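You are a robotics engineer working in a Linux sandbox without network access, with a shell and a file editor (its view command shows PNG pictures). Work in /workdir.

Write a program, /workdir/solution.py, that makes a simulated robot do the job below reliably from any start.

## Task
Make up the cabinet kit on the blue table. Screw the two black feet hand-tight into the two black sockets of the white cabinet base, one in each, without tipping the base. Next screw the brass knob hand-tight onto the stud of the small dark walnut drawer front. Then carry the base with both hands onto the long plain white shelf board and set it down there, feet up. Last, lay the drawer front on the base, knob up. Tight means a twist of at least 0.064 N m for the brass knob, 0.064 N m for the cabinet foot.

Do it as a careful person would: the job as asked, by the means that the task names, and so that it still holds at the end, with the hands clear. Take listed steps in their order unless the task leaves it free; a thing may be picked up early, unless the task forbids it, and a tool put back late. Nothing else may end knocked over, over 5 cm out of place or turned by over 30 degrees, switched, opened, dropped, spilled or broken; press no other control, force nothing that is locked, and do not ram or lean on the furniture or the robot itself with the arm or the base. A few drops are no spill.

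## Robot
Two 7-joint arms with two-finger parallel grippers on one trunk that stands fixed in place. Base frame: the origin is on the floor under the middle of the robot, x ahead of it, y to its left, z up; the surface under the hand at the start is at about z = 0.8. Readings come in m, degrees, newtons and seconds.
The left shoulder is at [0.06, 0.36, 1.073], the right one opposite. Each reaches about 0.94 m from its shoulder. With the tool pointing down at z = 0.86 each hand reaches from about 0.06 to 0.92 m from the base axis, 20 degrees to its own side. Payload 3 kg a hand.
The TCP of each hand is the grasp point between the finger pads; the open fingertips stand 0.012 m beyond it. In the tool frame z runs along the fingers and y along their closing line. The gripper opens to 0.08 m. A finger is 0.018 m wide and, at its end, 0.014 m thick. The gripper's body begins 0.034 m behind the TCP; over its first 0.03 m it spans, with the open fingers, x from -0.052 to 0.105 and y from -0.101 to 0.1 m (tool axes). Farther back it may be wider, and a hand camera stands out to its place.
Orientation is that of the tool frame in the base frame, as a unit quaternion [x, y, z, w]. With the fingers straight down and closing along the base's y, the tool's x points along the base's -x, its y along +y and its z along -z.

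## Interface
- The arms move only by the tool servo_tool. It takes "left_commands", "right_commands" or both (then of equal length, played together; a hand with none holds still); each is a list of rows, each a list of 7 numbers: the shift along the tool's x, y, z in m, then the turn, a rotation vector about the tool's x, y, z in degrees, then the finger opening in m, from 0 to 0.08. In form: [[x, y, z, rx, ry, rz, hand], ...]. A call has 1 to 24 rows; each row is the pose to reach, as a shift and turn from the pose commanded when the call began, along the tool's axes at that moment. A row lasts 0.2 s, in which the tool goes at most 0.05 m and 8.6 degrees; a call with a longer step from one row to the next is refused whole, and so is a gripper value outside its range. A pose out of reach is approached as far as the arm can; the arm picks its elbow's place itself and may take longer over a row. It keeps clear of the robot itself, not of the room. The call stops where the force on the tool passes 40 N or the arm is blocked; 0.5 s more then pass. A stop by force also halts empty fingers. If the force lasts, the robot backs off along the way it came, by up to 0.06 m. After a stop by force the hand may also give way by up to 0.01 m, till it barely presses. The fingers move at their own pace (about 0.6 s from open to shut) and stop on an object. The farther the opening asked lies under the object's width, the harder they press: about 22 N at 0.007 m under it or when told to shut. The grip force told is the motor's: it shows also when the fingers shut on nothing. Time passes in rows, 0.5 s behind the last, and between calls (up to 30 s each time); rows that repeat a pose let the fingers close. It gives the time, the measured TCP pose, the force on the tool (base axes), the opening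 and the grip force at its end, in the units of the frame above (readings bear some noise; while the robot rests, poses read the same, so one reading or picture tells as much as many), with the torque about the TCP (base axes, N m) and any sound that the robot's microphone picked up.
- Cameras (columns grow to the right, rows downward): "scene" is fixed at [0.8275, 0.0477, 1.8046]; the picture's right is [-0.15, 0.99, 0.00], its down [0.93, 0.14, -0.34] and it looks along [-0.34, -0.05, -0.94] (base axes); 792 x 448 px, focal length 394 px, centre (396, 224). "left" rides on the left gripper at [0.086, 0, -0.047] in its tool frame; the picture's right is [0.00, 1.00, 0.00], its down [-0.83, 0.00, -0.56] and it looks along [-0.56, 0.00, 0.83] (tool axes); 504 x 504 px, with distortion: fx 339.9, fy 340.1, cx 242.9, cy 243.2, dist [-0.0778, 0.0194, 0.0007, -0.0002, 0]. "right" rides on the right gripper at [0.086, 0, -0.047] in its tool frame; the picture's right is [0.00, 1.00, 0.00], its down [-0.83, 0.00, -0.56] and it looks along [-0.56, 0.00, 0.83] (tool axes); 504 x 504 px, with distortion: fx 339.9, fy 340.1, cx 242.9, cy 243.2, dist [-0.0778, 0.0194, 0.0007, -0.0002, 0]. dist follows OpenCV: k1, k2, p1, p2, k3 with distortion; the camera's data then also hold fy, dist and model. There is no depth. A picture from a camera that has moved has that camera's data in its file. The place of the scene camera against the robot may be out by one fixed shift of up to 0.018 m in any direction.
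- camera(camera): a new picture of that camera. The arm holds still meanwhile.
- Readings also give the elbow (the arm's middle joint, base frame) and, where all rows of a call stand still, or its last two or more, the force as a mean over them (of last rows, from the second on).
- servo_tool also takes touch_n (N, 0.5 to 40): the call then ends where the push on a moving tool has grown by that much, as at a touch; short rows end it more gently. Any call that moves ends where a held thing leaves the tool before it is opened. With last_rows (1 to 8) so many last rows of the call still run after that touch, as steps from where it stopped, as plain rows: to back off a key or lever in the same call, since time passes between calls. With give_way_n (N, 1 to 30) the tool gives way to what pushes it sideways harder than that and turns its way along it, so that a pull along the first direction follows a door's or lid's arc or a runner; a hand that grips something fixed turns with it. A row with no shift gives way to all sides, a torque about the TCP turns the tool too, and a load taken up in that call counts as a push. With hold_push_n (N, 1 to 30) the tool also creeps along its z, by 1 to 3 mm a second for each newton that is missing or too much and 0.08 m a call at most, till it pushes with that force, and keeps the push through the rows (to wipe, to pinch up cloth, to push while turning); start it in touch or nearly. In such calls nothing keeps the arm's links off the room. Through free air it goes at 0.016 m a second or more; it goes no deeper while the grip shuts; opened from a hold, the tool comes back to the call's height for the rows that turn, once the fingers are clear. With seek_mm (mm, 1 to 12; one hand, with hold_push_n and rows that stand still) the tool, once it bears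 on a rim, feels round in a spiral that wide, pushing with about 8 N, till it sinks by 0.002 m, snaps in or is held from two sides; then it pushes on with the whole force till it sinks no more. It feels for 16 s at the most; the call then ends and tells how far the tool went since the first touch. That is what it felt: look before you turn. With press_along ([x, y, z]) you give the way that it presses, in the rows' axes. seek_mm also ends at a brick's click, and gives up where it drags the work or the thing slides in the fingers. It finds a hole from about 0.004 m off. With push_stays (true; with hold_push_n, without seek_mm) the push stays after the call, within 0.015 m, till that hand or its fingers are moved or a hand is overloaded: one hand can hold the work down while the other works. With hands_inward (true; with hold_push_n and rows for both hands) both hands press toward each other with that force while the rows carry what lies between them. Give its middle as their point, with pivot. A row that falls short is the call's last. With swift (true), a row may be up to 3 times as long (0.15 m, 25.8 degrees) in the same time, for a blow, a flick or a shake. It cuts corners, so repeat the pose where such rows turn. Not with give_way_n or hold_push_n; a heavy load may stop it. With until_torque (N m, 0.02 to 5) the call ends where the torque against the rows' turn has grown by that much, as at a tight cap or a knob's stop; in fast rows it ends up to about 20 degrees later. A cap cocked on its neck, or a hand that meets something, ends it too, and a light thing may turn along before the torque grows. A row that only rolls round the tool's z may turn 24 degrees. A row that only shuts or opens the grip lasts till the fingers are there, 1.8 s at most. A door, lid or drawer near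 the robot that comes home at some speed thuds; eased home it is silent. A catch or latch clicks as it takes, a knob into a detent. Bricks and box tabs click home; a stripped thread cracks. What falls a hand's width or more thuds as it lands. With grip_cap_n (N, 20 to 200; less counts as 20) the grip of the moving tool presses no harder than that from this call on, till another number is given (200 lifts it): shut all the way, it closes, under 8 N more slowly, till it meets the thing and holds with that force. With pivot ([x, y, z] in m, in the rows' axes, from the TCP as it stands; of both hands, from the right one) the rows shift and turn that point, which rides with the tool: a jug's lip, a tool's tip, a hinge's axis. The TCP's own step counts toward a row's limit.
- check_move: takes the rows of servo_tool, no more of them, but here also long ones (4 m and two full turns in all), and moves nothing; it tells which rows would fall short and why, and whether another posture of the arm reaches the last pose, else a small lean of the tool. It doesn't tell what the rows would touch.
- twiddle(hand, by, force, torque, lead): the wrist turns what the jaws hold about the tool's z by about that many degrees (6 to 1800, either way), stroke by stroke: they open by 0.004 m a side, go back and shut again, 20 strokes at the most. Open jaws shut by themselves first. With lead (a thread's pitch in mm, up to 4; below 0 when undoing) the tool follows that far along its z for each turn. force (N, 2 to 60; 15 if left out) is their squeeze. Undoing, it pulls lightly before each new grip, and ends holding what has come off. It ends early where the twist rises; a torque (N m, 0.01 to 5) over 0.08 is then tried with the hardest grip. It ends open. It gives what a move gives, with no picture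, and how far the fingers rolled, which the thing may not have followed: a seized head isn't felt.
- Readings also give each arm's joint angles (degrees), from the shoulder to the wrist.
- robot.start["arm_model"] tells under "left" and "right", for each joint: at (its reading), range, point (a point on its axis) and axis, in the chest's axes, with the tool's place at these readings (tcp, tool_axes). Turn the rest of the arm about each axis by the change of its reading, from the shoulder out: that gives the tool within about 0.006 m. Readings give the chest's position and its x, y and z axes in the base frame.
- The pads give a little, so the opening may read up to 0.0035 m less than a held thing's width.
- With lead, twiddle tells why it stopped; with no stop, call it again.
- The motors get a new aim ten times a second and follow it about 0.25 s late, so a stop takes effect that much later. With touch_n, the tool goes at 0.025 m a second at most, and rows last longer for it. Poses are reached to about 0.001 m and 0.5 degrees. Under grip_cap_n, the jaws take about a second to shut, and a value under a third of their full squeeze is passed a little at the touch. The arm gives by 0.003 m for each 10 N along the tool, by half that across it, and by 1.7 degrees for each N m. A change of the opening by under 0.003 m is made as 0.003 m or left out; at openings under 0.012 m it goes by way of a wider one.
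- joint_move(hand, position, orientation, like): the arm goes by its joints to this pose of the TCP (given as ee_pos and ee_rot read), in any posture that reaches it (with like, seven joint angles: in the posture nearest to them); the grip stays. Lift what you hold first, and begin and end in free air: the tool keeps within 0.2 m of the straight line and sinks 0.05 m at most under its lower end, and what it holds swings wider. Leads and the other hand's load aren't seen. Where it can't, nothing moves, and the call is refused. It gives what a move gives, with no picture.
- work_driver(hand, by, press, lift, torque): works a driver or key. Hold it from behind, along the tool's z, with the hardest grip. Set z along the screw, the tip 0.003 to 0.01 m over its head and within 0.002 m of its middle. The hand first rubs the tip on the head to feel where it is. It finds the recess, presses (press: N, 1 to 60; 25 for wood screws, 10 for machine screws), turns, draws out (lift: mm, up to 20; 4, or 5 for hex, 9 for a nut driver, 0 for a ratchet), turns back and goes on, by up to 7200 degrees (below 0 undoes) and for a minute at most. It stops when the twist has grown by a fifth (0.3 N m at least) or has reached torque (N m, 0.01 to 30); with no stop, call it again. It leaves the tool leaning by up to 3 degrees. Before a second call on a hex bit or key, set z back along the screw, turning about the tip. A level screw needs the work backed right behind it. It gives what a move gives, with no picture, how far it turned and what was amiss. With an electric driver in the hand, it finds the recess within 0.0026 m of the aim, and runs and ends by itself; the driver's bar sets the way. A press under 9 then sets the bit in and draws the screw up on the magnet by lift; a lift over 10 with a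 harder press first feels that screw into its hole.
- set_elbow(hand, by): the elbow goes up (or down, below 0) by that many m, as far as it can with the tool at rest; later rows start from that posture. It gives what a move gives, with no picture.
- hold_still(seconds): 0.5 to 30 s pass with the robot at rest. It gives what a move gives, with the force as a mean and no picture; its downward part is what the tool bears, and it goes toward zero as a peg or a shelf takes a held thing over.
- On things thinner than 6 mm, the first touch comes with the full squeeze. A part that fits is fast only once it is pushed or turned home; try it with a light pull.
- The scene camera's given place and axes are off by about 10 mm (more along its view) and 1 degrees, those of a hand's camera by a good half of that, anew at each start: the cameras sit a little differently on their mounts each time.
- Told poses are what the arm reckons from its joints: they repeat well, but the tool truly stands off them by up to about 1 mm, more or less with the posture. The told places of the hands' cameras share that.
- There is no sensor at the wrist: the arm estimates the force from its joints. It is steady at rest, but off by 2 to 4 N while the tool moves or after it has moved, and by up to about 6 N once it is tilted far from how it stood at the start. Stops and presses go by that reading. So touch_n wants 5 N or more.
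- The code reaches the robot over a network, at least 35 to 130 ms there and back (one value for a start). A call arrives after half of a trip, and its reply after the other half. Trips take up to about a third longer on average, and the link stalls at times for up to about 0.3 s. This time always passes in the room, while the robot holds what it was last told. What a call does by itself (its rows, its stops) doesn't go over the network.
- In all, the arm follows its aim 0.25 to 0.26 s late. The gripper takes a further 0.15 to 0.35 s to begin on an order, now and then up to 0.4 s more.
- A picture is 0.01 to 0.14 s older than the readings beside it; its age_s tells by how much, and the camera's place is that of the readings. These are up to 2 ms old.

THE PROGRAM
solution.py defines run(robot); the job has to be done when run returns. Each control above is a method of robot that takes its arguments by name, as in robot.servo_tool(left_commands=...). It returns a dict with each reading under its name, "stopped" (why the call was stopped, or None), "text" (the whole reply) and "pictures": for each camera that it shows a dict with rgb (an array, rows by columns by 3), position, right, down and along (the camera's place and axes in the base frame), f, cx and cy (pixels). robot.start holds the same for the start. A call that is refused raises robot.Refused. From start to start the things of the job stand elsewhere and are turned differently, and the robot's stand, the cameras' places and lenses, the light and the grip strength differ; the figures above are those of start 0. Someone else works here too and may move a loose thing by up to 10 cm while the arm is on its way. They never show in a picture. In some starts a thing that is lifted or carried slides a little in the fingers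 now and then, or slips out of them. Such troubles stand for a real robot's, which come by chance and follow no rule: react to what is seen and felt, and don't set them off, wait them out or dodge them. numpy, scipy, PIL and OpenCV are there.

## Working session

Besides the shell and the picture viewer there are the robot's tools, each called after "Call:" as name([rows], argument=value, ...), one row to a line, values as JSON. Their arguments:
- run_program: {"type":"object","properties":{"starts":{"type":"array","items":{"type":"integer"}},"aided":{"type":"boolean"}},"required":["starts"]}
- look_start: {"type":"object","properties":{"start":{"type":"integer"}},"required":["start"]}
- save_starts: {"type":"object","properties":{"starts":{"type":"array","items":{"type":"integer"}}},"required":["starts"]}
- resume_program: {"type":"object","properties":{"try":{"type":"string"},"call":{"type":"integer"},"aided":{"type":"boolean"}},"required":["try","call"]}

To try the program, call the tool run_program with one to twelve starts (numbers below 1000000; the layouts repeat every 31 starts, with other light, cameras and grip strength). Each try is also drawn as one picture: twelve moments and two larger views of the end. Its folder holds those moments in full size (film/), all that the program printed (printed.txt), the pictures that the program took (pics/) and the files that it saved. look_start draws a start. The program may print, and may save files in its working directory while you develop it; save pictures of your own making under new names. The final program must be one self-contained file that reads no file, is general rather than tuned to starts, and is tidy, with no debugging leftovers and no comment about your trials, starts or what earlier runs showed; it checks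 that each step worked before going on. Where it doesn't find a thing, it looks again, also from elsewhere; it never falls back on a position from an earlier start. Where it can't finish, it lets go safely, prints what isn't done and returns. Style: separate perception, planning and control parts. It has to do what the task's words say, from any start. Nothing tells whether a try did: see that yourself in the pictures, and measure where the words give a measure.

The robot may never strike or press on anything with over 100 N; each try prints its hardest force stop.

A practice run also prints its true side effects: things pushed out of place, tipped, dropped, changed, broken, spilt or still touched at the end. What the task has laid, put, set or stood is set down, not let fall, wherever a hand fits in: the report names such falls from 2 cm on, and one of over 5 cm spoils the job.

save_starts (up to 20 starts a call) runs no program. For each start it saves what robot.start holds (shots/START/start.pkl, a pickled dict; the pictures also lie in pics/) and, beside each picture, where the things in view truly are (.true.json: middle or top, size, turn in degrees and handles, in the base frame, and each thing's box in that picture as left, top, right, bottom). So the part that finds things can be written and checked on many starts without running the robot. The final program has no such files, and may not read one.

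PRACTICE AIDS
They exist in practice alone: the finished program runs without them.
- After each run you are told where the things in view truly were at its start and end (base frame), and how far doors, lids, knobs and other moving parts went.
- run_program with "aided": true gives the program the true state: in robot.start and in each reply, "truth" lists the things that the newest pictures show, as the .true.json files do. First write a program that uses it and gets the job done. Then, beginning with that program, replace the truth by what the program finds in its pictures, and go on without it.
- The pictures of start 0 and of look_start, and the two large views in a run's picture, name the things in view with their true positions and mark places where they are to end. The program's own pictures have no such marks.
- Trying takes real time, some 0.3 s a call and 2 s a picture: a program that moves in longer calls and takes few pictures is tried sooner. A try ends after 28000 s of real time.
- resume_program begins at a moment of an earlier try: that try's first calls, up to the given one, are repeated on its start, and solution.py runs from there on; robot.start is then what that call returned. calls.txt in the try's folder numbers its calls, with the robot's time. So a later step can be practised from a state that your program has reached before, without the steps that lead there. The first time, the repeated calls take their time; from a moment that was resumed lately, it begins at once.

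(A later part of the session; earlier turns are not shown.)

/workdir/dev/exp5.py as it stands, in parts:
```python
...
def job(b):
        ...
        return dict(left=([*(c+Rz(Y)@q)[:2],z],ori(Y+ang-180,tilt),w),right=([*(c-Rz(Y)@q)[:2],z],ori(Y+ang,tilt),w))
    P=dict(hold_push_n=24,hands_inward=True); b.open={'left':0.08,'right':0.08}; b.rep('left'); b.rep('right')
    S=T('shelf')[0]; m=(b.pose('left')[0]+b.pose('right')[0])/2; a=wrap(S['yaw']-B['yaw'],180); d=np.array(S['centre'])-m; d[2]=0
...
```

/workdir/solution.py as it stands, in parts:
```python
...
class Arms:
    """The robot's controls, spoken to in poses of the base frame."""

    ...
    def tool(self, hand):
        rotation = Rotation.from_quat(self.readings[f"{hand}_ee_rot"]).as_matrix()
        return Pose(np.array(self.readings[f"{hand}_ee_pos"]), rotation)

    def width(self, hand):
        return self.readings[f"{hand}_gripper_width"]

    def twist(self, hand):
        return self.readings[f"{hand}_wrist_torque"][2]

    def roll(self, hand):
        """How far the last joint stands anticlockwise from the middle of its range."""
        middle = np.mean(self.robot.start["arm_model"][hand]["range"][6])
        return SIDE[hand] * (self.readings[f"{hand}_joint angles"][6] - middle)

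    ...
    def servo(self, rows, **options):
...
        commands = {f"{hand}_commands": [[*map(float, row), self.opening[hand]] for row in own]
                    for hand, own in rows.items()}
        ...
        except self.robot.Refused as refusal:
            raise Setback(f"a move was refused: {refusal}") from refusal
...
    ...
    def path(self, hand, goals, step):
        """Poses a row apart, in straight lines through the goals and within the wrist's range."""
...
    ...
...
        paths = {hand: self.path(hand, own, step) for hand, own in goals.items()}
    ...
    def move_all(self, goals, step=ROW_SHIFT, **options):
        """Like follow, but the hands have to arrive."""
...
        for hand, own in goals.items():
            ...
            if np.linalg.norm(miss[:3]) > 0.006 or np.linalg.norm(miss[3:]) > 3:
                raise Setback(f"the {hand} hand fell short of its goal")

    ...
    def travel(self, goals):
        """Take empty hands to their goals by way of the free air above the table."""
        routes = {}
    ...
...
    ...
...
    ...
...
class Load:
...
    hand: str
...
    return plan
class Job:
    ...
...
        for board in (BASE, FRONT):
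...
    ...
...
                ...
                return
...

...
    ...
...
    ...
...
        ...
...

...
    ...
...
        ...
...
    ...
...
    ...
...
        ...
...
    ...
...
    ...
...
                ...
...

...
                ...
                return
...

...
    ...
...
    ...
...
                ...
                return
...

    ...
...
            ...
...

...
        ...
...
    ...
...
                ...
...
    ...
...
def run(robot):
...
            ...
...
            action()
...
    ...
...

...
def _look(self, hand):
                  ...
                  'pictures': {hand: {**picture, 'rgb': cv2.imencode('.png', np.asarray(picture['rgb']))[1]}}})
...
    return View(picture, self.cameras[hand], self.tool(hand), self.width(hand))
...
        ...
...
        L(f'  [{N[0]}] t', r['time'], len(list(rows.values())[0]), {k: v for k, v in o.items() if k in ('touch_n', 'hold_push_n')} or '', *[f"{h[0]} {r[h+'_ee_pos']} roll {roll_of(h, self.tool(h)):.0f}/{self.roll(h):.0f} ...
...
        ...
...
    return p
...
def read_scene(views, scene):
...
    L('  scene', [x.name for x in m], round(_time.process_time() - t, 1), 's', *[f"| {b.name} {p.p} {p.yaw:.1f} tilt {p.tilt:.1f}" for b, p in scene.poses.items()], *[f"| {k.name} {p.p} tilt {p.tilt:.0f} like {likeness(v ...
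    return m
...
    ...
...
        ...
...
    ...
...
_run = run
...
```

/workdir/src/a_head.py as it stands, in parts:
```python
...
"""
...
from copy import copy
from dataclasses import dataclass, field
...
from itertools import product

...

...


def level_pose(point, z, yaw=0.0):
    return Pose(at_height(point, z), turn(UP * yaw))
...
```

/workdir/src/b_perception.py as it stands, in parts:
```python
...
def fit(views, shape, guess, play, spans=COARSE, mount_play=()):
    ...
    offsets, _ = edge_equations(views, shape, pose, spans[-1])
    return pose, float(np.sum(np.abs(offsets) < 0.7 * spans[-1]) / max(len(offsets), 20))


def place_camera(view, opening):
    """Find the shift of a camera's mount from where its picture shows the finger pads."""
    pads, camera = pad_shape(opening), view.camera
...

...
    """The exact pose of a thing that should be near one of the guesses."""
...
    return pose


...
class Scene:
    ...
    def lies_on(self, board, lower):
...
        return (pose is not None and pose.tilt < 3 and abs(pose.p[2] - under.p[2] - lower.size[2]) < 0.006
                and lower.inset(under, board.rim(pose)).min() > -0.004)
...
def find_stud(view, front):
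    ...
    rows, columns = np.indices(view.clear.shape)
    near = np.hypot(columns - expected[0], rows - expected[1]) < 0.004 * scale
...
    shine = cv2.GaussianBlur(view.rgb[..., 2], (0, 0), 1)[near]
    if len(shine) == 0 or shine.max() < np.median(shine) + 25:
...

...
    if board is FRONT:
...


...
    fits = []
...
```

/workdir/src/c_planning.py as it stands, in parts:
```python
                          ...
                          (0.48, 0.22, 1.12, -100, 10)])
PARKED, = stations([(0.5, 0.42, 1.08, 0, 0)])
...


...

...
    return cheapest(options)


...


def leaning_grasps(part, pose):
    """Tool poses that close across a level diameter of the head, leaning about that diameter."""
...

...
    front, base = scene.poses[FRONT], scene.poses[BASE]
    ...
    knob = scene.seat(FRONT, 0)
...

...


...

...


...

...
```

```bash
cd /workdir && cat dev/off.py dev/lay.py dev/t10.py dev/t11.py; cat dev/exp1.py | head -120
```

```text
import sys,pickle,time,glob; sys.path.insert(0,'/workdir/dev')
import numpy as np
np.set_printoptions(precision=4,suppress=True,linewidth=170)
for f in sorted(glob.glob('/workdir/src/[a-e]_*.py')): exec(compile(open(f).read(),f,'exec'))
from mont import mont
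CAMT=Pose(np.array([0.0858,0,-0.0478]),np.array([[0,1,0],[-0.8268,0,-0.5625],[-0.5625,0,0.8268]]).T)
def mkview(s,cams,opening=0.08):
    h=list(s['pictures'])[0]; p=s['pictures'][h]
    told=Pose(np.array(p['position']),Rotation.from_matrix(np.array([p['right'],p['down'],p['along']]).T).as_matrix())
    return View(p,cams[h],told@CAMT.inverse(),s.get(h+'_gripper_width',opening))
def tp(s,name):
    return [level_pose(t['centre'],t['foot_top_z'][0],t['yaw']) for t in s['truth'] if name in t['name']]
def draw(v,items=(),sc=1):
    im=np.clip(v.rgb[...,::-1]*(0.6+0.4*v.clear[...,None]),0,255).astype(np.uint8); im=cv2.resize(im,None,fx=sc,fy=sc,interpolation=cv2.INTER_CUBIC)
    for shape,pose in items:
        for c,P,N in outline(v,shape,pose):
            for u in v.project(P): cv2.circle(im,tuple(np.rint((u+.5)*sc-.5).astype(int).tolist()),1,(0,0,255),-1)
    return im
def classes(v):
    im=np.full(v.rgb.shape,(200,0,200),np.uint8)
    for n,c in dict(table=(200,120,60),white=(255,255,255),black=(0,0,0),walnut=(30,60,140),brass=(0,220,255)).items(): im[v.masks[n]>0]=c
    im[(v.masks['white']*v.masks['black'])>0]=128
    return im
def load(run):
    S=pickle.load(open(glob.glob(f'/workdir/runs/{run}/shots.pkl')[0],'rb'))
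    for s in S:
        for h,p in s['pictures'].items():
            s['hand']=h
            if p['rgb'].ndim<3: p['rgb']=cv2.imdecode(p['rgb'],1)
    return S
def view(s,cams):
    h=s['hand']
    if h+'_ee_pos' not in s: return mkview(s,cams)
    return View(s['pictures'][h],cams[h],Pose(np.array(s[h+'_ee_pos']),Rotation.from_quat(s[h+'_ee_rot']).as_matrix()),s[h+'_gripper_width'])
def relief_im(sc,extra=()):
    r=sc.relief(); im=cv2.applyColorMap(((r-0.8)/0.125*255).clip(0,255).astype(np.uint8),cv2.COLORMAP_VIRIDIS); im=cv2.resize(im,None,fx=2,fy=2,interpolation=cv2.INTER_NEAREST)
    for pts,col in extra:
        for p in np.reshape(pts,(-1,3)): cv2.circle(im,(int((p[1]-MAP_Y[0])/CELL*2+1),int((p[0]-MAP_X[0])/CELL*2+1)),1,col,-1)
    return im
def report(sc,S):
    T={}
    for s in S:
        for t in s['truth']: T[(t['name'],tuple(t['centre']))]=t
    out=[]
    for b,p in sc.poses.items():
        t=[t for t in T.values() if b.name in t['name']]
        out.append(f"{b.name} {((p.p[:2]-t[-1]['centre'][:2])*1000).round(1)} {wrap(p.yaw-t[-1]['yaw'],180):.1f} z{p.p[2]:.3f}" if t else f"{b.name} {p.p} {p.yaw:.1f} tilt {p.tilt:.1f}")
    for part,ps in sc.loose.items():
        for p in ps:
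            c=p.apply(UP*part.profile[-1][1]/2); ts=[t for t in T.values() if part.name in t['name']]
            out.append(f"{part.name} {((c-min(ts,key=lambda t:apart(t['centre'],c))['centre'])*1000).round(1) if ts else c} tilt {p.tilt:.0f}")
    print(' | '.join(out))
from off import *
import json
def layout(n):
    T={}
    for f in glob.glob(f'/workdir/shots/{n}/pics/*.true.json'):
        d=json.load(open(f)); d=d if isinstance(d,list) else [v for v in d.values() if isinstance(v,list)][0]
        for t in d:
            c=t.get('centre',t.get('middle'))
            if c and 'size' in t: T[(t['name'],tuple(c))]=dict(t,centre=c)
    g=lambda nm:[level_pose(t['centre'],0.8,t['yaw']) for t in T.values() if nm in t['name']]
    sc=Scene()
    off=(g('knob')[0].p-[0.65,0.2,0.8]) if g('knob') else (g('moisture')[0].p-[0.591,0.415,0.8])
    for b in BOARDS: sc.poses[b]=g(b.name)[0]
    sc.loose={FOOT:[Pose(np.array([x,-0.2,0.8])+off) for x in (0.63,0.78)],KNOB:[Pose(np.array([0.65,0.2,0.8])+off)]}
    for c,s in (((0.591,0.415),(0.12,0.06)),((0.56,0.6),(0.24,0.2)),((0.34,0.42),(0.045,0.22)),((1.15,0),(0.4,2)),((0.0,0),(0.4,2))):
        fill_map(sc.clutter,np.array([[c[0]+a*s[0]/2,c[1]+b*s[1]/2,0] for a in (-1,1) for b in (-1,1)])+off,1)
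    return sc
from off import *
ims=[]
for run,idx in (('018_start3',range(6)),('018_start2',range(6)),('018_start12',range(6)),('009_start1',[0,1,2,3,6,10])):
    S=load(run); S=[S[i] for i in idx]; c={h:Camera() for h in HANDS}; t=time.time(); V=[view(s,c) for s in S]; t1=time.time()
    sc=Scene(); print(run,[m.name for m in read_scene(V,sc)],round(t1-t,1),round(time.time()-t1,1),[round(likeness(V,part,p),2) for part in sc.loose for p in sc.loose[part]],[round(fit(V,b.bare,p,FLAT)[1],2) for b,p in sc.poses.items()]); report(sc,S)
    if run=='018_start3': ims+=[draw(v,sc.things()) for v in V]
    if run in ('018_start3','018_start2'): ims.append(cv2.resize(relief_im(sc),None,fx=.81,fy=.81))
mont(ims,4,'m.png',0.8)
from lay import *
ims=[]
for n in range(31):
    try: sc=layout(n)
    except IndexError: print(n,'incomplete'); continue
    t=time.time(); o=[n,'W' if is_workable(sc,BASE) else 'drag!',[plan_grasp(sc,FOOT,p) is not None for p in sc.loose[FOOT]]]
    seat=max((0,1),key=lambda k:spare_reach('right',sc.seat(BASE,k).p)); sc.fitted[BASE]=[seat]; feet=sc.loose[FOOT]; R=[]
    for keep in feet:
        sc.loose[FOOT]=[keep]; c,P=plan_swing(sc,seat); room=room_around(sc,BASE); R.append((c,P,keep,min(room[map_index(BASE.rim(p))].min() for p in P)))
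    o+=[[(round(float(r[0]),1),round(float(r[3])*1000)) for r in R]]; c,P,keep,_=min(R,key=lambda r:r[0]); sc.loose[FOOT]=[keep]; b0=sc.poses[BASE]; sc.poses[BASE]=P[-1]
    o+=['turn',3*len(P),(P[-1].p-b0.p)[:2],is_workable(sc,BASE),plan_grasp(sc,FOOT,keep) is not None]
    sc.loose[FOOT]=[]; sc.fitted[BASE]=[0,1]
    if not is_workable(sc,FRONT):
        c,sh=plan_drag(sc,FRONT); pr=plan_press(sc,FRONT,sh); sc.poses[FRONT]=sc.poses[FRONT].shifted(sh); o+=['drag',round(c,1),sh[:2],pr and (pr[0],round(180-pr[1].tilt),round(roll_of(*pr))),is_workable(sc,FRONT)]
    o+=['knob',plan_grasp(sc,KNOB,sc.loose[KNOB][0]) is not None]; sc.loose[KNOB]=[]; sc.fitted[FRONT]=[0]
    d,pl=plan_carry(sc); o+=[is_workable(sc,BASE),d,(pl.p-sc.poses[SHELF].p)[:2].round(2),round(plan_shelf_place(sc.poses[SHELF],d)[0],3)]
    sc.poses[BASE]=pl; L=plan_laying(sc)
    if L:
        h,g,r=L; f=sc.poses[FRONT]; rt=plan_route(sc.relief(f),h,g,r,load_of(FRONT.bare,g.inverse()@f,0.032),pl.yaw+90); o+=[h,len(rt),round(max(p.p[2] for p in rt),3)]
    else: o+=['NOLAY']
    print(*o,round(time.time()-t,1))
SH={'left':np.array([0.06,0.36]),'right':np.array([0.06,-0.36])}
def az(h,p): d=np.array(p[:2])-SH[h]; return np.degrees(np.arctan2(d[1],d[0]))
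def wrap(a,per=360): return (a+per/2)%per-per/2
class Lost(Exception): pass
def run(robot):
    b=Bot(robot)
    try: job(b)
    except Lost as e:
        print('LOST',e); h=e.args[0]; p,R=b.pose(h); b.call('hold_still',seconds=1.5); tr(b.last,'foot','knob','drawer','base')
        b.move(**{h:(p+[0,0,0.08],R,0.08)}); b.pic(h); b.move(**{h:(p+[0,0,0.1],Rz(50)@R,0.08)}); b.pic(h)
    finally: b.dump()
def job(b):
    def mv(**k):
        r=b.move(**k)
        if r['stopped']:
            if 'left the tool' in r['stopped']: raise Lost('right' if 'right hand' in r['stopped'] else 'left')
            if 'touch_n' not in k: print('STOP',r['stopped'])
        return r
    def T(n): return true(b.last,n)
    def yaw(h):
        y=Rot.from_matrix(b.pose(h)[1]@DOWN.T).as_euler('xyz',degrees=True)[2]
        e=az(h,b.pose(h)[0])+b.last[h+'_joint angles'][6]*(1 if h=='left' else -1)
        return e+wrap(y-e)
    def go(h,rows,**k): return b.call('servo_tool',**{h+'_commands':[[float(v) for v in r] for r in rows]},**k)
    def roll(h,a,st,**k):
        n=int(np.ceil(abs(a)/st)); return go(h,[[0,0,0,0,0,-a*i/n,b.open[h]] for i in range(1,n+1)],**k)
    def grip(h,w): b.open[h]=w; return go(h,[[0,0,0,0,0,0,w]])
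    def view(h,t,y,dist,pitch):
        R=ori(y,pitch); c=np.array(t)-R@np.array([-0.64,0,0.77])*dist
        return (c-R@np.array([0.086,0,-0.047]),R)
    def screw(h,part,board,pitch,w,push,start_yaw):
        p0=b.pose(h)[0]; a=az(h,p0); lo,hi=(a-100,a+190) if h=='right' else (a-190,a+100)
        done=0
        def st(tag):
            t=min(T(part),key=lambda t:np.linalg.norm(np.array(t['centre'][:2])-p0[:2])); d=T(board)[0]; r=b.last
            print(tag,round(done),'board',d['yaw'],'rel',(d['yaw']-t['yaw'])%360,t['foot_top_z'][0],'z',r[h+'_ee_pos'][2],'F',r[h+'_ft_force'],'Tz',r[h+'_wrist_torque'][2],'w',r[h+'_gripper_width'],(r['stopped'] or '')[20:70]); extra(r)
        st('start')
        while done<525:
            if done:
                go(h,[[0,0,-0.002,0,0,0,0]]); grip(h,w); roll(h,hi-yaw(h),22)
                p,R=b.pose(h); mv(**{h:([p0[0],p0[1],p0[2]-pitch*done/360],ori(hi))}); grip(h,0)
            s=min(yaw(h)-lo,526-done); roll(h,-s,15,hold_push_n=5); done+=s; st('run')
        for i in range(3):
            roll(h,-10,3,hold_push_n=push); done+=10; st('end')
        b.pic(h)
        go(h,[[0,0,-0.0003*push,0,0,0,0]])
    mv(left=([0.5,0.2,1.2],ori(0,34)),right=([0.5,-0.25,1.2],ori(0,34))); b.pic('left'); b.pic('right')
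    mv(left=([0.68,0.18,1.15],ori(0,20)),right=([0.68,-0.22,1.15],ori(0,20))); b.pic('left'); b.pic('right'); b.rep('left')
    park={'left':([0.45,0.42,1.08],ori()),'right':([0.45,-0.45,1.08],ori())}
    c=np.array(T('base')[0]['centre'])
    for h,o,s in (('left','right',-1),('right','left',1)):
        mv(**{o:park[o]})
        for y,d,pi in ((-20,0.3,0),(30,0.2,-10),(90,0.24,5),(160,0.25,25)):
            mv(**{h:view(h,c+[-0.06,0,0],s*y,d,pi)}); b.pic(h)
    mv(right=([0.65,-0.2,1.0],ori(30)))
    for k in range(2):
        f=max([t for t in T('foot') if t['centre'][2]<0.85],key=lambda t:t['centre'][0])['centre']
        mv(right=([f[0],f[1],0.97],ori(20))); mv(right=([f[0],f[1],0.93],ori(20))); b.pic('right')
        f=max([t for t in T('foot') if t['centre'][2]<0.85],key=lambda t:t['centre'][0])['centre']
        mv(right=([f[0],f[1],0.90],ori(20))); b.pic('right'); mv(right=([f[0],f[1],0.872],ori(20)),step=0.015); grip('right',0); b.rep('right','foot')
        mv(right=([f[0],f[1],0.914],ori(20)),step=0.015)
        B=T('base')[0]; socks=[np.array(B['centre'])+Rz(B['yaw'])@[s*0.09,0,0] for s in (1,-1)]
        socks=[s for s in socks if all(np.linalg.norm(s[:2]-t['centre'][:2])>0.02 for t in T('foot'))]
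        s=min(socks,key=lambda s:s[0])
        mv(right=([s[0],s[1],0.914],ori(20)),step=0.03); b.pic('right')
        for d in [(0,0),(0,2),(0,-2),(2,0),(-2,0)]:
            xy=s[:2]+np.array(d)/1000
            mv(right=([*xy,0.912],ori(20))); mv(right=([*xy,0.897],ori(20)),step=0.002,touch_n=6); print('touch',b.pose('right')[0])
            if b.pose('right')[0][2]>0.9045: break
        screw('right','foot','base',0.003,0.075,5,20)
        if k==0:
            B=T('base')[0]; p,R=b.pose('right'); dth=-90-wrap(B['yaw'],180); c=np.array(B['centre']); c[2]=p[2]; rows=[]
            for a in np.linspace(0,1,21)[1:]:
                q=c+Rz(a*dth)@(p-c); rows.append([*(R.T@(q-p)),0,0,-a*dth,0])
            for a in (1,2,3): rows.append([*(R.T@(q-p+[-0.015*a,0,0])),0,0,-dth,0])
            r=go('right',rows); b.rep('right','turned'); tr(r,'base','foot'); b.pic('right')
        grip('right',0.08); p,R=b.pose('right'); mv(right=(p+[0,0,0.07],R)); b.pic('right')
    mv(right=park['right'])
    D=T('drawer')[0]; c=np.array(D['centre']); y=wrap(D['yaw']+90,180); Rt=Ry(-12)@ori(y)
    mv(left=([c[0],c[1],0.95],Rt)); b.pic('left'); mv(left=([c[0],c[1],0.845],Rt)); mv(left=([c[0],c[1],0.82],Rt),step=0.003,touch_n=6); b.rep('left','on drawer'); tr(b.last,'drawer')
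    r=go('left',[[*(Rt.T@[-0.008*i,0,0]),0,0,0,0.08] for i in (0,0,1,2,3,4,5)],hold_push_n=10,press_along=[float(v) for v in Rt.T@[0,0,-1]]); b.rep('left','dragged'); tr(r,'drawer')
    p,R=b.pose('left'); mv(left=(p+[0,0,0.06],R))
    k=T('knob')[0]['centre']; mv(left=([k[0],k[1],0.93],ori(-90))); b.pic('left'); k=T('knob')[0]['centre']
    mv(left=([k[0],k[1],0.86],ori(-90),0.055)); b.pic('left'); mv(left=([k[0],k[1],0.820],ori(-90)),step=0.015); grip('left',0)
    mv(left=([k[0],k[1],0.862],ori(-90)),step=0.015); c=np.array(T('drawer')[0]['centre'])
    mv(left=([c[0],c[1],0.862],ori(-90)),step=0.03); b.pic('left')
    for d in [(0,0),(0,1.5),(0,-1.5),(1.5,0),(-1.5,0)]:
        xy=c[:2]+np.array(d)/1000
        mv(left=([*xy,0.848],ori(-90))); mv(left=([*xy,0.832],ori(-90)),step=0.002,touch_n=6); print('touch',b.pose('left')[0])
        if b.pose('left')[0][2]>0.8397: break
    screw('left','knob','drawer',0.002,0.05,12,-90)
    grip('left',0.08); p,R=b.pose('left'); mv(left=(p+[0,0,0.13],R)); b.pic('left')
    B=T('base')[0]; c=np.array(B['centre']); y=wrap(B['yaw']-90,180); u=Rz(y)@[0,1,0]; tilt=-10
    def hands(d,z): return dict(left=([*(c+u*d)[:2],z],ori(y-90,tilt)),right=([*(c-u*d)[:2],z],ori(y+90,tilt)))
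    roll('left',y-90-yaw('left'),20)
    mv(**hands(0.172,0.97)); b.pic('left'); b.pic('right'); tr(b.last,'base','drawer','shelf')
    print('READY')
```

View /workdir/start0/pics/000_scene.png

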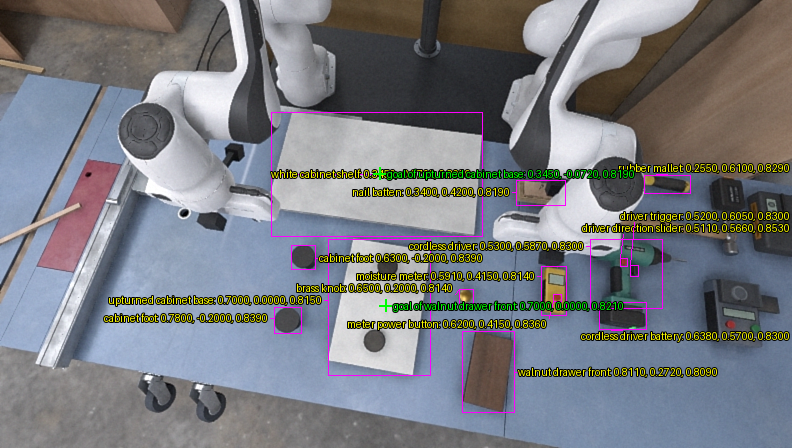

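```bash
cd /workdir && cat > src/d_control.py <<'EOF'


# =============================================================================
# Control
# =============================================================================

class Arms:
    """The robot's controls, spoken to in poses of the base frame."""

    ROWS, ROW_SHIFT, ROW_TURN = 24, 0.042, 7.4
    SAFE_Z = 0.97       # a tool at this height passes over everything on the table
    TOUCH, GUARD, DRAG_PUSH, SQUEEZE = 6, 10, 10, 24

    def __init__(self, robot):
        self.robot = robot
        self.readings = dict(robot.start)
        self.opening = {hand: OPEN for hand in HANDS}
        self.cameras = {hand: Camera() for hand in HANDS}

    # --- Readings ------------------------------------------------------------

    def tool(self, hand):
        rotation = Rotation.from_quat(self.readings[f"{hand}_ee_rot"]).as_matrix()
        return Pose(np.array(self.readings[f"{hand}_ee_pos"]), rotation)

    def width(self, hand):
        return self.readings[f"{hand}_gripper_width"]

    def twist(self, hand):
        return self.readings[f"{hand}_wrist_torque"][2]

    def roll(self, hand):
        """How far the last joint stands anticlockwise from the middle of its range."""
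        middle = np.mean(self.robot.start["arm_model"][hand]["range"][6])
        return SIDE[hand] * (self.readings[f"{hand}_joint angles"][6] - middle)

    def span(self):
        return np.linalg.norm(self.tool("left").p - self.tool("right").p)

    def holds(self, hand, part):
        return self.opening[hand] == 0 and abs(self.width(hand) - part.width + 0.002) < 0.005

    def look(self, hand):
        picture = self.robot.camera(camera=hand)["pictures"][hand]
        return View(picture, self.cameras[hand], self.tool(hand), self.width(hand))

    # --- Moves through free air ----------------------------------------------

    def servo(self, rows, **options):
        """Play rows of (shift, turn) in each hand's axes; returns whether a touch ended them."""
        commands = {f"{hand}_commands": [[*map(float, row), self.opening[hand]] for row in own]
                    for hand, own in rows.items()}
        try:
            self.readings.update(self.robot.servo_tool(**commands, **options))
        except self.robot.Refused as refusal:
            raise Setback(f"a move was refused: {refusal}") from refusal
        stopped = self.readings["stopped"]
        if stopped and ("touch_n" not in options or "left the tool" in stopped):
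            raise Setback(stopped)
        return bool(stopped)

    def grip(self, hand, opening):
        self.opening[hand] = float(opening)
        self.servo({hand: np.zeros((1, 6))})

    def path(self, hand, goals, step):
        """Poses a row apart, in straight lines through the goals and within the wrist's range."""
        roll = self.roll(hand)
        states = [state_of(hand, self.tool(hand), roll)]
        for goal in goals:
            roll = states[-1][3] - middle_yaw(hand, states[-1][:3])
            states += [*states_between(states[-1], state_of(hand, goal, np.clip(roll, -25, 25)),
                                       step, self.ROW_TURN)]
        return [pose_of(state) for state in states[1:]]

    def follow(self, goals, step, **options):
        """Take each hand through its goals; returns whether a touch ended that."""
        paths = {hand: self.path(hand, own, step) for hand, own in goals.items()}
        length = max(map(len, paths.values()))
        paths = {hand: path + path[-1:] * (length - len(path)) for hand, path in paths.items()}
        for first in range(0, length, self.ROWS):
            rows = {hand: [difference(self.tool(hand).inverse() @ pose, ORIGIN)
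                           for pose in path[first:first + self.ROWS]] for hand, path in paths.items()}
            if self.servo(rows, **options):
                return True
        return False

    def move_all(self, goals, step=ROW_SHIFT, **options):
        """Like follow, but the hands have to arrive."""
        if self.follow(goals, step, **options):
            raise Setback("a hand met something on its way")
        for hand, own in goals.items():
            miss = difference(self.tool(hand), own[-1])
            if np.linalg.norm(miss[:3]) > 0.006 or np.linalg.norm(miss[3:]) > 3:
                raise Setback(f"the {hand} hand fell short of its goal")

    def move(self, hand, *goals, step=ROW_SHIFT):
        self.move_all({hand: goals}, step)

    def travel(self, goals):
        """Take empty hands to their goals by way of the free air above the table."""
        routes = {}
        for hand, goal in goals.items():
            ends = [pose.at(max(pose.p[2], self.SAFE_Z)) for pose in (self.tool(hand), goal)]
            routes[hand] = [*ends, goal]
        self.move_all(routes)

    # --- Moves in touch ------------------------------------------------------

    def approach(self, goals):
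        """Go slowly to goals that lie close to things, and stop at any touch."""
        self.move_all({hand: [goal] for hand, goal in goals.items()}, 0.005, touch_n=self.GUARD)

    def touch_down(self, hand, z):
        """Sink till something is met, which should be at tool height z; returns how much higher."""
        if not self.follow({hand: [self.tool(hand).at(z - 0.008)]}, 0.002, touch_n=self.TOUCH):
            raise Setback(f"the {hand} hand met nothing under it")
        return self.tool(hand).p[2] - z

    def screw(self, hand, held, angle, push):
        """Turn a held part clockwise about its own axis, pressing along it."""
        calls = int(angle / (self.ROWS * self.ROW_TURN)) + 1
        count = max(int(angle / calls / self.ROW_TURN) + 1, 3)
        rows = [difference(ORIGIN.turned(-held.axis * step, held.p), ORIGIN)
                for step in np.linspace(0, angle / calls, count + 1)[1:]]
        for _ in range(calls):
            self.servo({hand: rows}, hold_push_n=push, press_along=(-held.axis).tolist())

    def drag(self, hand, shift):
        """Press down on what the fingertips touch and slide it over the table."""
        press = dict(hold_push_n=self.DRAG_PUSH, press_along=(-UP @ self.tool(hand).R).tolist())
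        self.servo({hand: np.zeros((3, 6))}, **press)
        self.follow({hand: [self.tool(hand).shifted(shift)]}, 0.008, **press)

    def bear(self, before, after, count):
        """Press the hands toward each other while they go as one from some poses to others."""
        places = {hand: self.tool(hand).p for hand in HANDS}
        middle = np.mean(list(places.values()), axis=0)
        shift = np.mean([tool.p for tool in after.values()], axis=0) - middle
        shares, rows = np.linspace(0, 1, count + 1)[1:, None], {}
        for hand, tool in before.items():
            spin = difference(after[hand], tool)[3:]
            shift[2] = after[hand].p[2] - Pose(places[hand]).turned(spin, middle).p[2]
            rows[hand] = shares * np.hstack([shift @ tool.R, spin @ tool.R])
        pivot = (middle - places["right"]) @ before["right"].R
        self.servo(rows, hold_push_n=self.SQUEEZE, hands_inward=True, pivot=pivot.tolist())
EOF
cat > src/e_job.py <<'EOF'


# =============================================================================
# The job
# =============================================================================

MAX_ROUNDS = 30
HOVER = 0.013           # of a part over its seat, while both are looked at
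SEARCH = [(0, 0), (2, 0), (-2, 0), (0, 2), (0, -2), (2, 2), (-2, -2), (2, -2), (-2, 2), (4, 0), (-4, 0)]


@dataclass
class Load:
    """What a hand holds by a part's head: the part itself, or the board that it is screwed to."""
    hand: str
    part: Part
    shape: list
    home: Pose          # where the scene has it
    grasp: Pose         # where the tool took it
    held: Pose          # in the tool frame
    hanging: bool = False


def required(plan, purpose):
    if plan is None:
        raise Setback(f"there is no way to {purpose}")
    return plan


class Job:
    def __init__(self, robot):
        self.arms, self.scene = Arms(robot), Scene()
        self.load = None
        self.doubtful = []      # the (board, seat) pairs whose part may have worked loose

    def steps_left(self):
        """What is still to do, in the task's order, as (words, action) pairs."""
        scene, steps = self.scene, []
        for board in (BASE, FRONT):
            words = f"a {board.part.name} of the {board.name}"
            steps += [(f"screw in {words}", partial(self.fit_part, board))] * len(scene.free_seats(board))
            steps += [(f"tighten {words}", partial(self.retighten, *doubt))
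                      for doubt in self.doubtful if doubt[0] is board and scene.poses[board].tilt < 1]
        if not scene.lies_on(BASE, SHELF):
            steps.append(("carry the base onto the shelf", self.carry_base))
        if not scene.lies_on(FRONT, BASE):
            steps.append(("lay the drawer front on the base", self.lay_front))
        return steps

    # --- Looking -------------------------------------------------------------

    def survey(self):
        """Find the whole kit with both hand cameras; look from more sides if a thing is missing."""
        arms, views = self.arms, []
        for tour in (SURVEY, SECOND_SURVEY):
            for station in tour:
                arms.opening = {hand: OPEN if arms.cameras[hand].placed else PADS_IN_VIEW for hand in HANDS}
                arms.travel(station)
                views += [arms.look(hand) for hand in HANDS]
            missing = read_scene(views, self.scene)
            if not missing:
                return
        raise Setback("not found: " + ", ".join(thing.name for thing in missing))

    def follow_board(self, board, guesses):
        """Measure anew the board whose part is in the hand; returns how it has moved."""
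        load, before = self.load, self.scene.poses[board]
        view = self.arms.look(load.hand)
        view = view.without([(load.shape, view.tool @ load.held)])
        self.scene.poses[board] = find_again([view], board.name, self.scene.shape(board), guesses)
        return difference(self.scene.poses[board], before)

    # --- Handling with one hand ----------------------------------------------

    def take(self, hand, part, shape, pose, grasp):
        """Grip a thing by a part's head, after a close look at it."""
        arms = self.arms
        arms.opening[hand] = part.opening
        arms.travel({**PARKED, hand: grasp.shifted(-APPROACH * grasp.axis)})
        play = STANDING if shape is part.shape and pose.tilt < 1 else FLAT
        seen = find_again([arms.look(hand)], part.name, shape, [pose], play)
        grasp = seen @ pose.inverse() @ grasp
        arms.approach({hand: grasp})
        self.load = Load(hand, part, shape, pose, grasp, grasp.inverse() @ seen)
        self.close_fingers()

    def take_fitted(self, board, seat):
        part, pose = board.part, self.scene.seat(board, seat)
        self.take(part.hand, part, part.shape, pose, head_grasps(part.hand, part, pose)[0])

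    def close_fingers(self):
        self.arms.grip(self.load.hand, 0)
        if not self.arms.holds(self.load.hand, self.load.part):
            raise Setback(f"the fingers missed the {self.load.part.name}")

    def bring(self, goal, facing=0.0):
        """Carry the load low over the table till the tool is over the goal."""
        load = self.load
        route = plan_route(self.scene.relief(load.home), load.hand, self.arms.tool(load.hand), goal,
                           load_of(load.shape, load.held, load.part.width), facing)
        load.hanging = True
        self.arms.move(load.hand, *route, step=0.02)

    def set_down(self, goal, facing=0.0):
        self.bring(goal, facing)
        if self.arms.touch_down(self.load.hand, goal.p[2]) > 0.011:
            raise Setback("something is in the way of setting it down")
        self.release()

    def release(self):
        load, self.load = self.load, None
        self.arms.grip(load.hand, load.part.opening)
        tool = self.arms.tool(load.hand)
        self.arms.move(load.hand, tool.shifted(-APPROACH * tool.axis), step=0.02)

    def let_go(self):
        """Put what still hangs in a hand back where it was, and open the hand."""
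        load = self.load
        if load and load.hanging and self.arms.width(load.hand) > 0.01:
            with suppress(Setback):
                self.bring(load.grasp)
            with suppress(Setback):
                self.arms.touch_down(load.hand, load.grasp.p[2])
        if load:
            with suppress(Setback):
                self.release()

    # --- Screwing ------------------------------------------------------------

    def fit_part(self, board):
        """Screw one loose part home, or first put the board or the part within the hand's reach."""
        scene, part = self.scene, board.part
        seat, pose, on_seat = plan_pairing(scene, board)
        if not on_seat and not is_workable(scene, board):
            return self.arrange(board)
        grasp = plan_grasp(scene, part, pose)
        if grasp is None:
            return self.stand_up(part, pose)
        self.take(part.hand, part, part.shape, pose, grasp)
        if not (on_seat and self.is_attached(board)):
            self.mate(board, seat)
            self.wind(board, seat, THREAD_TURN - 70, 5)
            self.wind(board, seat, 64, part.seat_push)
        self.tighten(board, seat)
        scene.fitted[board].append(seat)
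        return self.release()

    def stand_up(self, part, pose):
        hand, grasp, release = required(plan_standing_up(self.scene, part, pose), f"take the {part.name}")
        self.take(hand, part, part.shape, pose, grasp)
        self.set_down(release)

    def sight_seat(self, board, seat, yaw):
        """Hold the part upright beside its seat and measure both in one picture; returns the seat."""
        arms, load, part = self.arms, self.load, board.part
        beside = self.scene.seat(board, seat).p + part.stand_off * direction(yaw) + UP * HOVER
        self.bring(upright(load.held, beside, yaw))
        for _ in range(4):
            arms.move(load.hand, upright(load.held, beside, yaw), step=0.01)
            view, assumed = arms.look(load.hand), load.held
            load.held = find_held(view, part, assumed)
            if np.linalg.norm(load.held.p - assumed.p) < 0.003:
                return find_seat(view.without([(part.shape, view.tool @ load.held)]), self.scene, board, seat)
        raise Setback(f"the {part.name} keeps sliding in the fingers")

    def mate(self, board, seat):
        """Set the held part on its seat so that the thread takes it; it then stands a thread higher."""
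        arms, load = self.arms, self.load
        yaw = middle_yaw(load.hand, self.scene.seat(board, seat).p) + ROLL_HIGH - 5
        for offset in SEARCH:
            target = self.sight_seat(board, seat, yaw) + turn(UP * yaw)[:, :2] @ offset / 1000
            goal = upright(load.held, target, yaw)
            arms.move(load.hand, goal.shifted(UP * HOVER), step=0.01)
            height = arms.touch_down(load.hand, goal.p[2])
            load.hanging = False
            if abs(height / board.part.travel - 1) < 0.5 or self.is_attached(board):
                return
        raise Setback(f"the thread does not take the {board.part.name}")

    def is_attached(self, board):
        """Whether the board comes along when the part that stands on it is nudged sideways."""
        hand, pose = self.load.hand, self.scene.poses[board]
        self.follow_board(board, [pose])
        tool = self.arms.tool(hand)
        nudge = np.copysign(0.004, pose.R[:, 0] @ (SHOULDERS[hand] - tool.p)) * pose.R[:, 0]
        self.arms.move(hand, tool.shifted(nudge), step=0.002)
        return np.linalg.norm(self.follow_board(board, [self.scene.poses[board]])[:2]) > 0.0015

    def wind(self, board, seat, angle, push):
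        """Turn the held part clockwise, with a new grip whenever the wrist is at its end."""
        arms, load = self.arms, self.load
        while angle > 0:
            tool = arms.tool(load.hand)
            if roll_of(load.hand, tool) - ROLL_LOW < min(angle, 30):
                pose = level_pose(tool.apply(load.held.p), self.scene.seat(board, seat).p[2] + 0.001)
                grasp = head_grasps(load.hand, load.part, pose)[0]
                arms.grip(load.hand, load.part.opening)
                arms.move(load.hand, grasp)
                load.held = grasp.inverse() @ pose
                self.close_fingers()
            stroke = min(angle, roll_of(load.hand, arms.tool(load.hand)) - ROLL_LOW)
            arms.screw(load.hand, load.held, stroke, push)
            angle -= stroke

    def tighten(self, board, seat):
        """Turn on in small steps till the twist takes the board along, or the arm feels it."""
        self.follow_board(board, turned_with(self.scene, board, seat, 30))
        for angle in [7] * 8 + [14] * 40:
            self.wind(board, seat, angle, board.part.seat_push)
            moved = self.follow_board(board, turned_with(self.scene, board, seat, angle))
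            if moved[5] < -2 or abs(self.arms.twist(self.load.hand)) > 0.5:
                return
        raise Setback(f"the {board.part.name} does not get tight")

    def retighten(self, board, seat):
        self.take_fitted(board, seat)
        self.tighten(board, seat)
        self.doubtful.remove((board, seat))
        self.release()

    # --- Moving the boards ---------------------------------------------------

    def arrange(self, board):
        """Slide a board over the table to where it can be worked on."""
        scene, options = self.scene, []
        cost, shift = plan_drag(scene, board)
        press = plan_press(scene, board, shift)
        if press and shift.any():
            options.append((cost, partial(self.drag, board, *press, shift)))
        for seat in scene.fitted[BASE] if board is BASE else []:
            cost, poses = plan_swing(scene, seat)
            options.append((cost, partial(self.swing, seat, poses)))
        required(cheapest(options), f"slide the {board.name} within reach")()

    def drag(self, board, hand, press, shift):
        arms = self.arms
        arms.opening[hand] = 0.0
        arms.travel({**PARKED, hand: press.shifted(UP * APPROACH)})
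        find_again([arms.look(hand)], board.name, self.scene.shape(board), [self.scene.poses[board]])
        arms.approach({hand: press.shifted(UP * 0.01)})
        if arms.touch_down(hand, press.p[2]) > 0.005:
            raise Setback(f"something lies on the {board.name}")
        arms.drag(hand, shift)

    def swing(self, seat, poses):
        self.take_fitted(BASE, seat)
        hold = self.scene.poses[BASE].inverse() @ self.load.grasp
        self.doubtful.append((BASE, seat))
        self.arms.move(FOOT.hand, *[pose @ hold for pose in poses])
        self.scene.poses[BASE] = poses[-1]
        self.tighten(BASE, seat)
        self.doubtful.remove((BASE, seat))
        self.release()

    def carry_base(self):
        """Clamp two opposite corners of the base between the hands and carry it onto the shelf."""
        arms, scene = self.arms, self.scene
        if not is_workable(scene, BASE):
            return self.arrange(BASE)
        diagonal, place = plan_carry(scene)
        arms.opening = {hand: OPEN for hand in HANDS}
        arms.travel(corner_grips(scene.poses[BASE].shifted(UP * 0.115), diagonal))
        views = [arms.look(hand) for hand in HANDS]
        base = scene.poses[BASE] = find_again(views, BASE.name, scene.shape(BASE), [scene.poses[BASE]])
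        arms.approach(corner_grips(base.shifted(UP * 0.1), diagonal))
        arms.approach(corner_grips(base, diagonal))
        grips = [corner_grips(pose, diagonal, 0) for pose in plan_flight(scene, place)]
        arms.follow({hand: [tool] for hand, tool in corner_grips(base, diagonal, 0.003).items()}, 0.003)
        self.doubtful = [(BASE, seat) for seat in scene.fitted[BASE]]
        try:
            for before, after in zip(grips[:1] + grips, grips):
                arms.bear(before, after, 8 if before is after else 4)
                if abs(arms.span() - CORNER_SPAN) > 0.009:
                    raise Setback("the base is not between the hands")
            self.doubtful = []
        finally:
            self.spread_hands()

    def spread_hands(self):
        way = (CORNER_SPAN - self.arms.span()) / 2 + 0.02
        tools = {hand: self.arms.tool(hand) for hand in HANDS}
        self.arms.follow({hand: [tool.shifted(way * tool.R[:, 0])] for hand, tool in tools.items()}, 0.004)

    def lay_front(self):
        scene = self.scene
        hand, grasp, release = required(plan_laying(scene), "take the drawer front to the base")
        self.take(hand, KNOB, scene.shape(FRONT), scene.poses[FRONT], grasp)
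        self.set_down(release, facing=scene.poses[BASE].yaw + 90)


def run(robot):
    """Look at the table, do the next step that is due, and so on till none is left."""
    job = Job(robot)
    for _ in range(MAX_ROUNDS):
        try:
            job.survey()
            if not job.steps_left():
                break
            words, action = job.steps_left()[0]
            print(f"Next: {words}.")
            action()
        except Setback as setback:
            print(f"Setback: {setback}")
            job.let_go()
    with suppress(Setback):
        job.arms.travel(PARKED)
    left = [words for words, _ in job.steps_left()]
    print("Not done: " + "; ".join(left) + "." if left else "The job is done.")
EOF
python3 - <<'EOF'
import re
def sub(f,a,b):
    s=open(f).read(); assert s.count(a)==1,(f,a,s.count(a)); open(f,'w').write(s.replace(a,b))
A='/workdir/src/a_head.py';B='/workdir/src/b_perception.py';C='/workdir/src/c_planning.py'
sub(A,"from copy import copy\nfrom dataclasses import dataclass, field\n","from contextlib import suppress\nfrom copy import copy\nfrom dataclasses import dataclass, field\nfrom functools import partial\n")
sub(A,"def level_pose(point","ORIGIN = Pose(np.zeros(3))\n\n\ndef level_pose(point")
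sub(B,"""        pose, under = self.poses[board], self.poses[lower]
        return (pose.tilt < 3""","""        pose, under = self.poses.get(board), self.poses.get(lower)
        return (pose is not None and pose.tilt < 3""")
sub(B,"/ max(len(offsets), 20))\n\n\n\n","/ max(len(offsets), 20))\n\n\n")
sub(B,"""def best_fit(views, shape, guesses, play, spans=COARSE):
    return max((fit(views, shape, guess, play, spans) for guess in guesses), key=lambda f: f[1])
""","""def find_again(views, name, shape, guesses, play=FLAT):
    \"\"\"The exact pose of a thing that should be near one of the guesses.\"\"\"
    pose, score = max((fit(views, shape, guess, play) for guess in guesses), key=lambda found: found[1])
    if score < 0.45:
        raise Setback(f"the {name} is not where it was")
    return pose
""")
sub(B,"< 0.005 * scale\n","< 0.004 * scale\n    near &= view.clear > 0\n")
open(B,'a').write('''

def find_seat(view, scene, board, seat):
    """The exact place of a seat, from close by."""
    pose = scene.poses[board] = find_again([view], board.name, scene.shape(board), [scene.poses[board]])
    if board is FRONT:
        return find_stud(view, pose)
    return find_again([view], "socket", SOCKET_SHAPES[seat], [pose], STANDING).apply(SOCKETS[seat])


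def find_held(view, part, assumed):
    """A part's pose in the tool frame; it may have slid between the pads, or swung about them."""
    fits = []
    for swing in (0, -12, 12, -25, 25):
        guess = view.tool @ assumed.turned((0, swing, 0), np.zeros(3))
        fits.append(fit([view], part.shape, guess, FREE))
    pose, score = max(fits, key=lambda found: found[1])
    unswung = view.tool @ assumed
    if np.linalg.norm(pose.axis - unswung.axis) < np.radians(2.5):
        pose, score = fit([view], part.shape, Pose(pose.p, unswung.R), UPRIGHT, FINE)
    if score < 0.45:
        raise Setback(f"the {part.name} is not seen in the fingers")
    return view.tool.inverse() @ pose
''')
sub(C,"PARKED, = stations([(0.5, 0.42, 1.08, 0, 0)])\n","PARKED, = stations([(0.5, 0.42, 1.08, 0, 0)])\nPADS_IN_VIEW = 0.045    # the opening at which a camera best sees its own finger pads\n")
sub(C,"def leaning_grasps(part, pose):",'''def plan_pairing(scene, board):
    """Which loose part goes on which seat next: (seat, the part's pose, whether it stands there)."""
    part, options = board.part, []
    for seat, pose in product(scene.free_seats(board), scene.loose[part]):
        place = scene.seat(board, seat).p
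        on_seat = apart(place, pose.p) < 0.008 and pose.tilt < 1
        cost = (-10 * on_seat + (plan_grasp(scene, part, pose) is None)
                - spare_reach(part.hand, place) - spare_reach(part.hand, pose.p))
        options.append((cost, (seat, pose, on_seat)))
    return cheapest(options)


def upright(held, point, yaw):
    """The tool pose that holds a part upright on a point."""
    tool = tool_pose(point, yaw, -lean_of(tool_pose(point, yaw).R @ held.axis))
    return tool.shifted(-tool.R @ held.p)


def leaning_grasps(part, pose):''')
sub(C,'''def plan_laying(scene, held=None):
    """How to lay the drawer front between the feet, across their line: (hand, grasp, release).

    With held, a hand and the front's pose in it, only the release is chosen.
    """''','''def plan_laying(scene):
    """How to lay the drawer front between the feet, across their line: (hand, grasp, release)."""''')
sub(C,'''    grasps = ([(held[0], front @ held[1].inverse())] if held else
              [(hand, grasp) for hand in HANDS for grasp in head_grasps(hand, KNOB, knob)])
''','''    grasps = [(hand, grasp) for hand in HANDS for grasp in head_grasps(hand, KNOB, knob)]
''')
sub(C,"freedom = 1 if held else grasp_freedom","freedom = grasp_freedom")
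sub(C,"def plan_shelf_place(shelf, diagonal):",'''CORNER_SPAN = apart(*[tool.p for tool in corner_grips(ORIGIN, 1, 0).values()])


def plan_shelf_place(shelf, diagonal):''')
sub(C,"# --- Bringing a board to where it",'''def poses_between(first, last, shift, angle):
    change = difference(last, first)
    count = int(max(np.linalg.norm(change[:3]) / shift, np.linalg.norm(change[3:]) / angle)) + 1
    return [stepped(first, change * (k + 1) / count) for k in range(count)]


def plan_flight(scene, place):
    """The poses of the base in short stages: up, across just clear of all that it passes, and down."""
    base = scene.poses[BASE]
    place = level_pose(place.p, place.p[2], base.yaw + wrap(place.yaw - base.yaw, 180))
    heights = grown(scene.relief(base), 4)
    passed = max(heights[map_index(BASE.rim(pose))].max() for pose in poses_between(base, place, 0.01, 3))
    lifted = level_pose(base.p, min(passed, TABLE_Z + CLUTTER_HEIGHT) + 0.02, base.yaw)
    stages = [base, lifted, place.at(lifted.p[2]), place.shifted(-0.001 * UP)]
    return sum((poses_between(first, last, shift, 6)
                for first, last, shift in zip(stages, stages[1:], (0.02, 0.05, 0.012))), [base])


# --- Bringing a board to where it''')
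EOF
cat > dev/log.py <<'EOF'


import pickle, time as _time
np.set_printoptions(precision=4, suppress=True, linewidth=200)
SHOTS, LOG, TRUTH = [], [], {}
def L(*a): LOG.append(' '.join(str(x) for x in a))
def mm(v): return (np.asarray(v) * 1000).round(1)
def _note(r):
    if r.get('truth'):
        names = {t['name'] for t in r['truth']}
        for n in names: TRUTH[n] = [t for t in r['truth'] if t['name'] == n]
def true(name): return [t for n, ts in TRUTH.items() if name in n and 'goal' not in n for t in ts]
def _look(self, hand):
    r = self.robot.camera(camera=hand); _note(r); N[0] += 1
    picture = r["pictures"][hand]
    SHOTS.append({**{k: v for k, v in self.readings.items() if k.startswith(hand) or k == 'time'}, 'truth': r.get('truth', []),
                  'pictures': {hand: {**picture, 'rgb': cv2.imencode('.png', np.asarray(picture['rgb']))[1]}}})
    L(f'  [{N[0]}] shot', len(SHOTS) - 1, hand)
    return View(picture, self.cameras[hand], self.tool(hand), self.width(hand))
Arms.look = _look
N = [0]
_servo = Arms.servo
def servo(self, rows, **o):
    try: return _servo(self, rows, **o)
    finally:
        r = self.readings; _note(r); N[0] += 1
        L(f'  [{N[0]}] t', r['time'], len(list(rows.values())[0]), {k: v for k, v in o.items() if k in ('touch_n', 'hold_push_n')} or '', *[f"{h[0]} {r[h+'_ee_pos']} roll {roll_of(h, self.tool(h)):.0f}/{self.roll(h):.0f} lean {180-self.tool(h).tilt:.1f} F {r[h+'_ft_force']} Tz {self.twist(h)} w {self.width(h)}" for h in rows], f'span {self.span():.4f}' if o.get('hands_inward') else '', (r['stopped'] or '')[:110])
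Arms.servo = servo
_fa = find_again
def find_again(views, name, shape, guesses, play=FLAT):
    pose, score = max((fit(views, shape, guess, play) for guess in guesses), key=lambda found: found[1])
    ts = true(name if name != 'socket' else 'base')
    if name == 'knob' and shape is not KNOB.shape: ts = true('drawer')
    t = min(ts, key=lambda t: apart(t['centre'], pose.p)) if ts else None
    L('    again', name, round(score, 2), 'moved', mm(pose.p - guesses[0].p)[:2], round(wrap(pose.yaw - guesses[0].yaw), 1), *(('err', mm(pose.p - t['centre'])[:2], round(wrap(pose.yaw - t['yaw'], 180), 1)) if t else ()))
    if score < 0.45: raise Setback(f"the {name} is not where it was")
    return pose
_fh = find_held
def find_held(view, part, assumed):
    h = _fh(view, part, assumed); p = view.tool @ h; f, sc = fit([view], part.shape, p, FREE)
    ts = true(part.name); t = min(ts, key=lambda t: apart(t['centre'], p.p)) if ts else None
    L('    held', mm(h.p - assumed.p), 'tilt', round(p.tilt, 1), 'free', round(f.tilt, 1), round(sc, 2), *(('err', mm(p.p - [*t['centre'][:2], t['foot_top_z'][0]]), t.get('tilt')) if t else ()))
    return h
_fs = find_seat
def find_seat(view, scene, board, seat):
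    p = _fs(view, scene, board, seat); ts = true(board.name)
    if ts:
        b = level_pose(ts[0]['centre'], 0.8, ts[0]['yaw']); q = min((b.apply(s) for s in board.seats), key=lambda q: apart(q, p))
        L('    seat err', mm(p - q), 'by board', mm(scene.seat(board, seat).p - q))
    else: L('    seat-board', mm(p - scene.seat(board, seat).p))
    return p
_td = Arms.touch_down
def touch_down(self, hand, z):
    h = _td(self, hand, z); L('    touch', mm(h)); return h
Arms.touch_down = touch_down
_rs = read_scene
def read_scene(views, scene):
    t = _time.process_time(); m = _rs(views, scene)
    L('  scene', [x.name for x in m], round(_time.process_time() - t, 1), 's', *[f"| {b.name} {p.p} {p.yaw:.1f} tilt {p.tilt:.1f}" for b, p in scene.poses.items()], *[f"| {k.name} {p.p} tilt {p.tilt:.0f} like {likeness(views, k, p):.2f}" for k, ps in scene.loose.items() for p in ps])
    return m
def _wrap(name):
    f = getattr(Job, name)
    def g(self, *a, **k):
        L(name, *[getattr(x, 'name', x) for x in a if isinstance(x, (Board, Part, str, int, float))])
        try: r = f(self, *a, **k)
        except Setback as e: L('SETBACK in', name, e); raise
        if name == 'is_attached': L('    ->', r)
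        if name == 'tighten' and true(a[0].name): L('    rel', [round((true(a[0].name)[0]['yaw'] - t['yaw']) % 360) for t in true(a[0].part.name)])
        return r
    setattr(Job, name, g)
for _n in 'survey take bring set_down release let_go fit_part stand_up mate is_attached wind tighten retighten arrange drag swing carry_base lay_front'.split(): _wrap(_n)
_run = run
def print(*a):
    import builtins
    L('PRINT', *a)
    if not str(a[0]).startswith('Next'): builtins.print(*[str(x)[:120] for x in a])
def run(robot):
    try: _run(robot)
    finally:
        pickle.dump(SHOTS, open('shots.pkl', 'wb')); open('log.txt', 'w').write('\n'.join(LOG) + '\n')
EOF
echo 'MAX_ROUNDS = 9' > dev/short.py; dev/build.sh dev/log.py dev/short.py
```

```text
1737 solution.py
```

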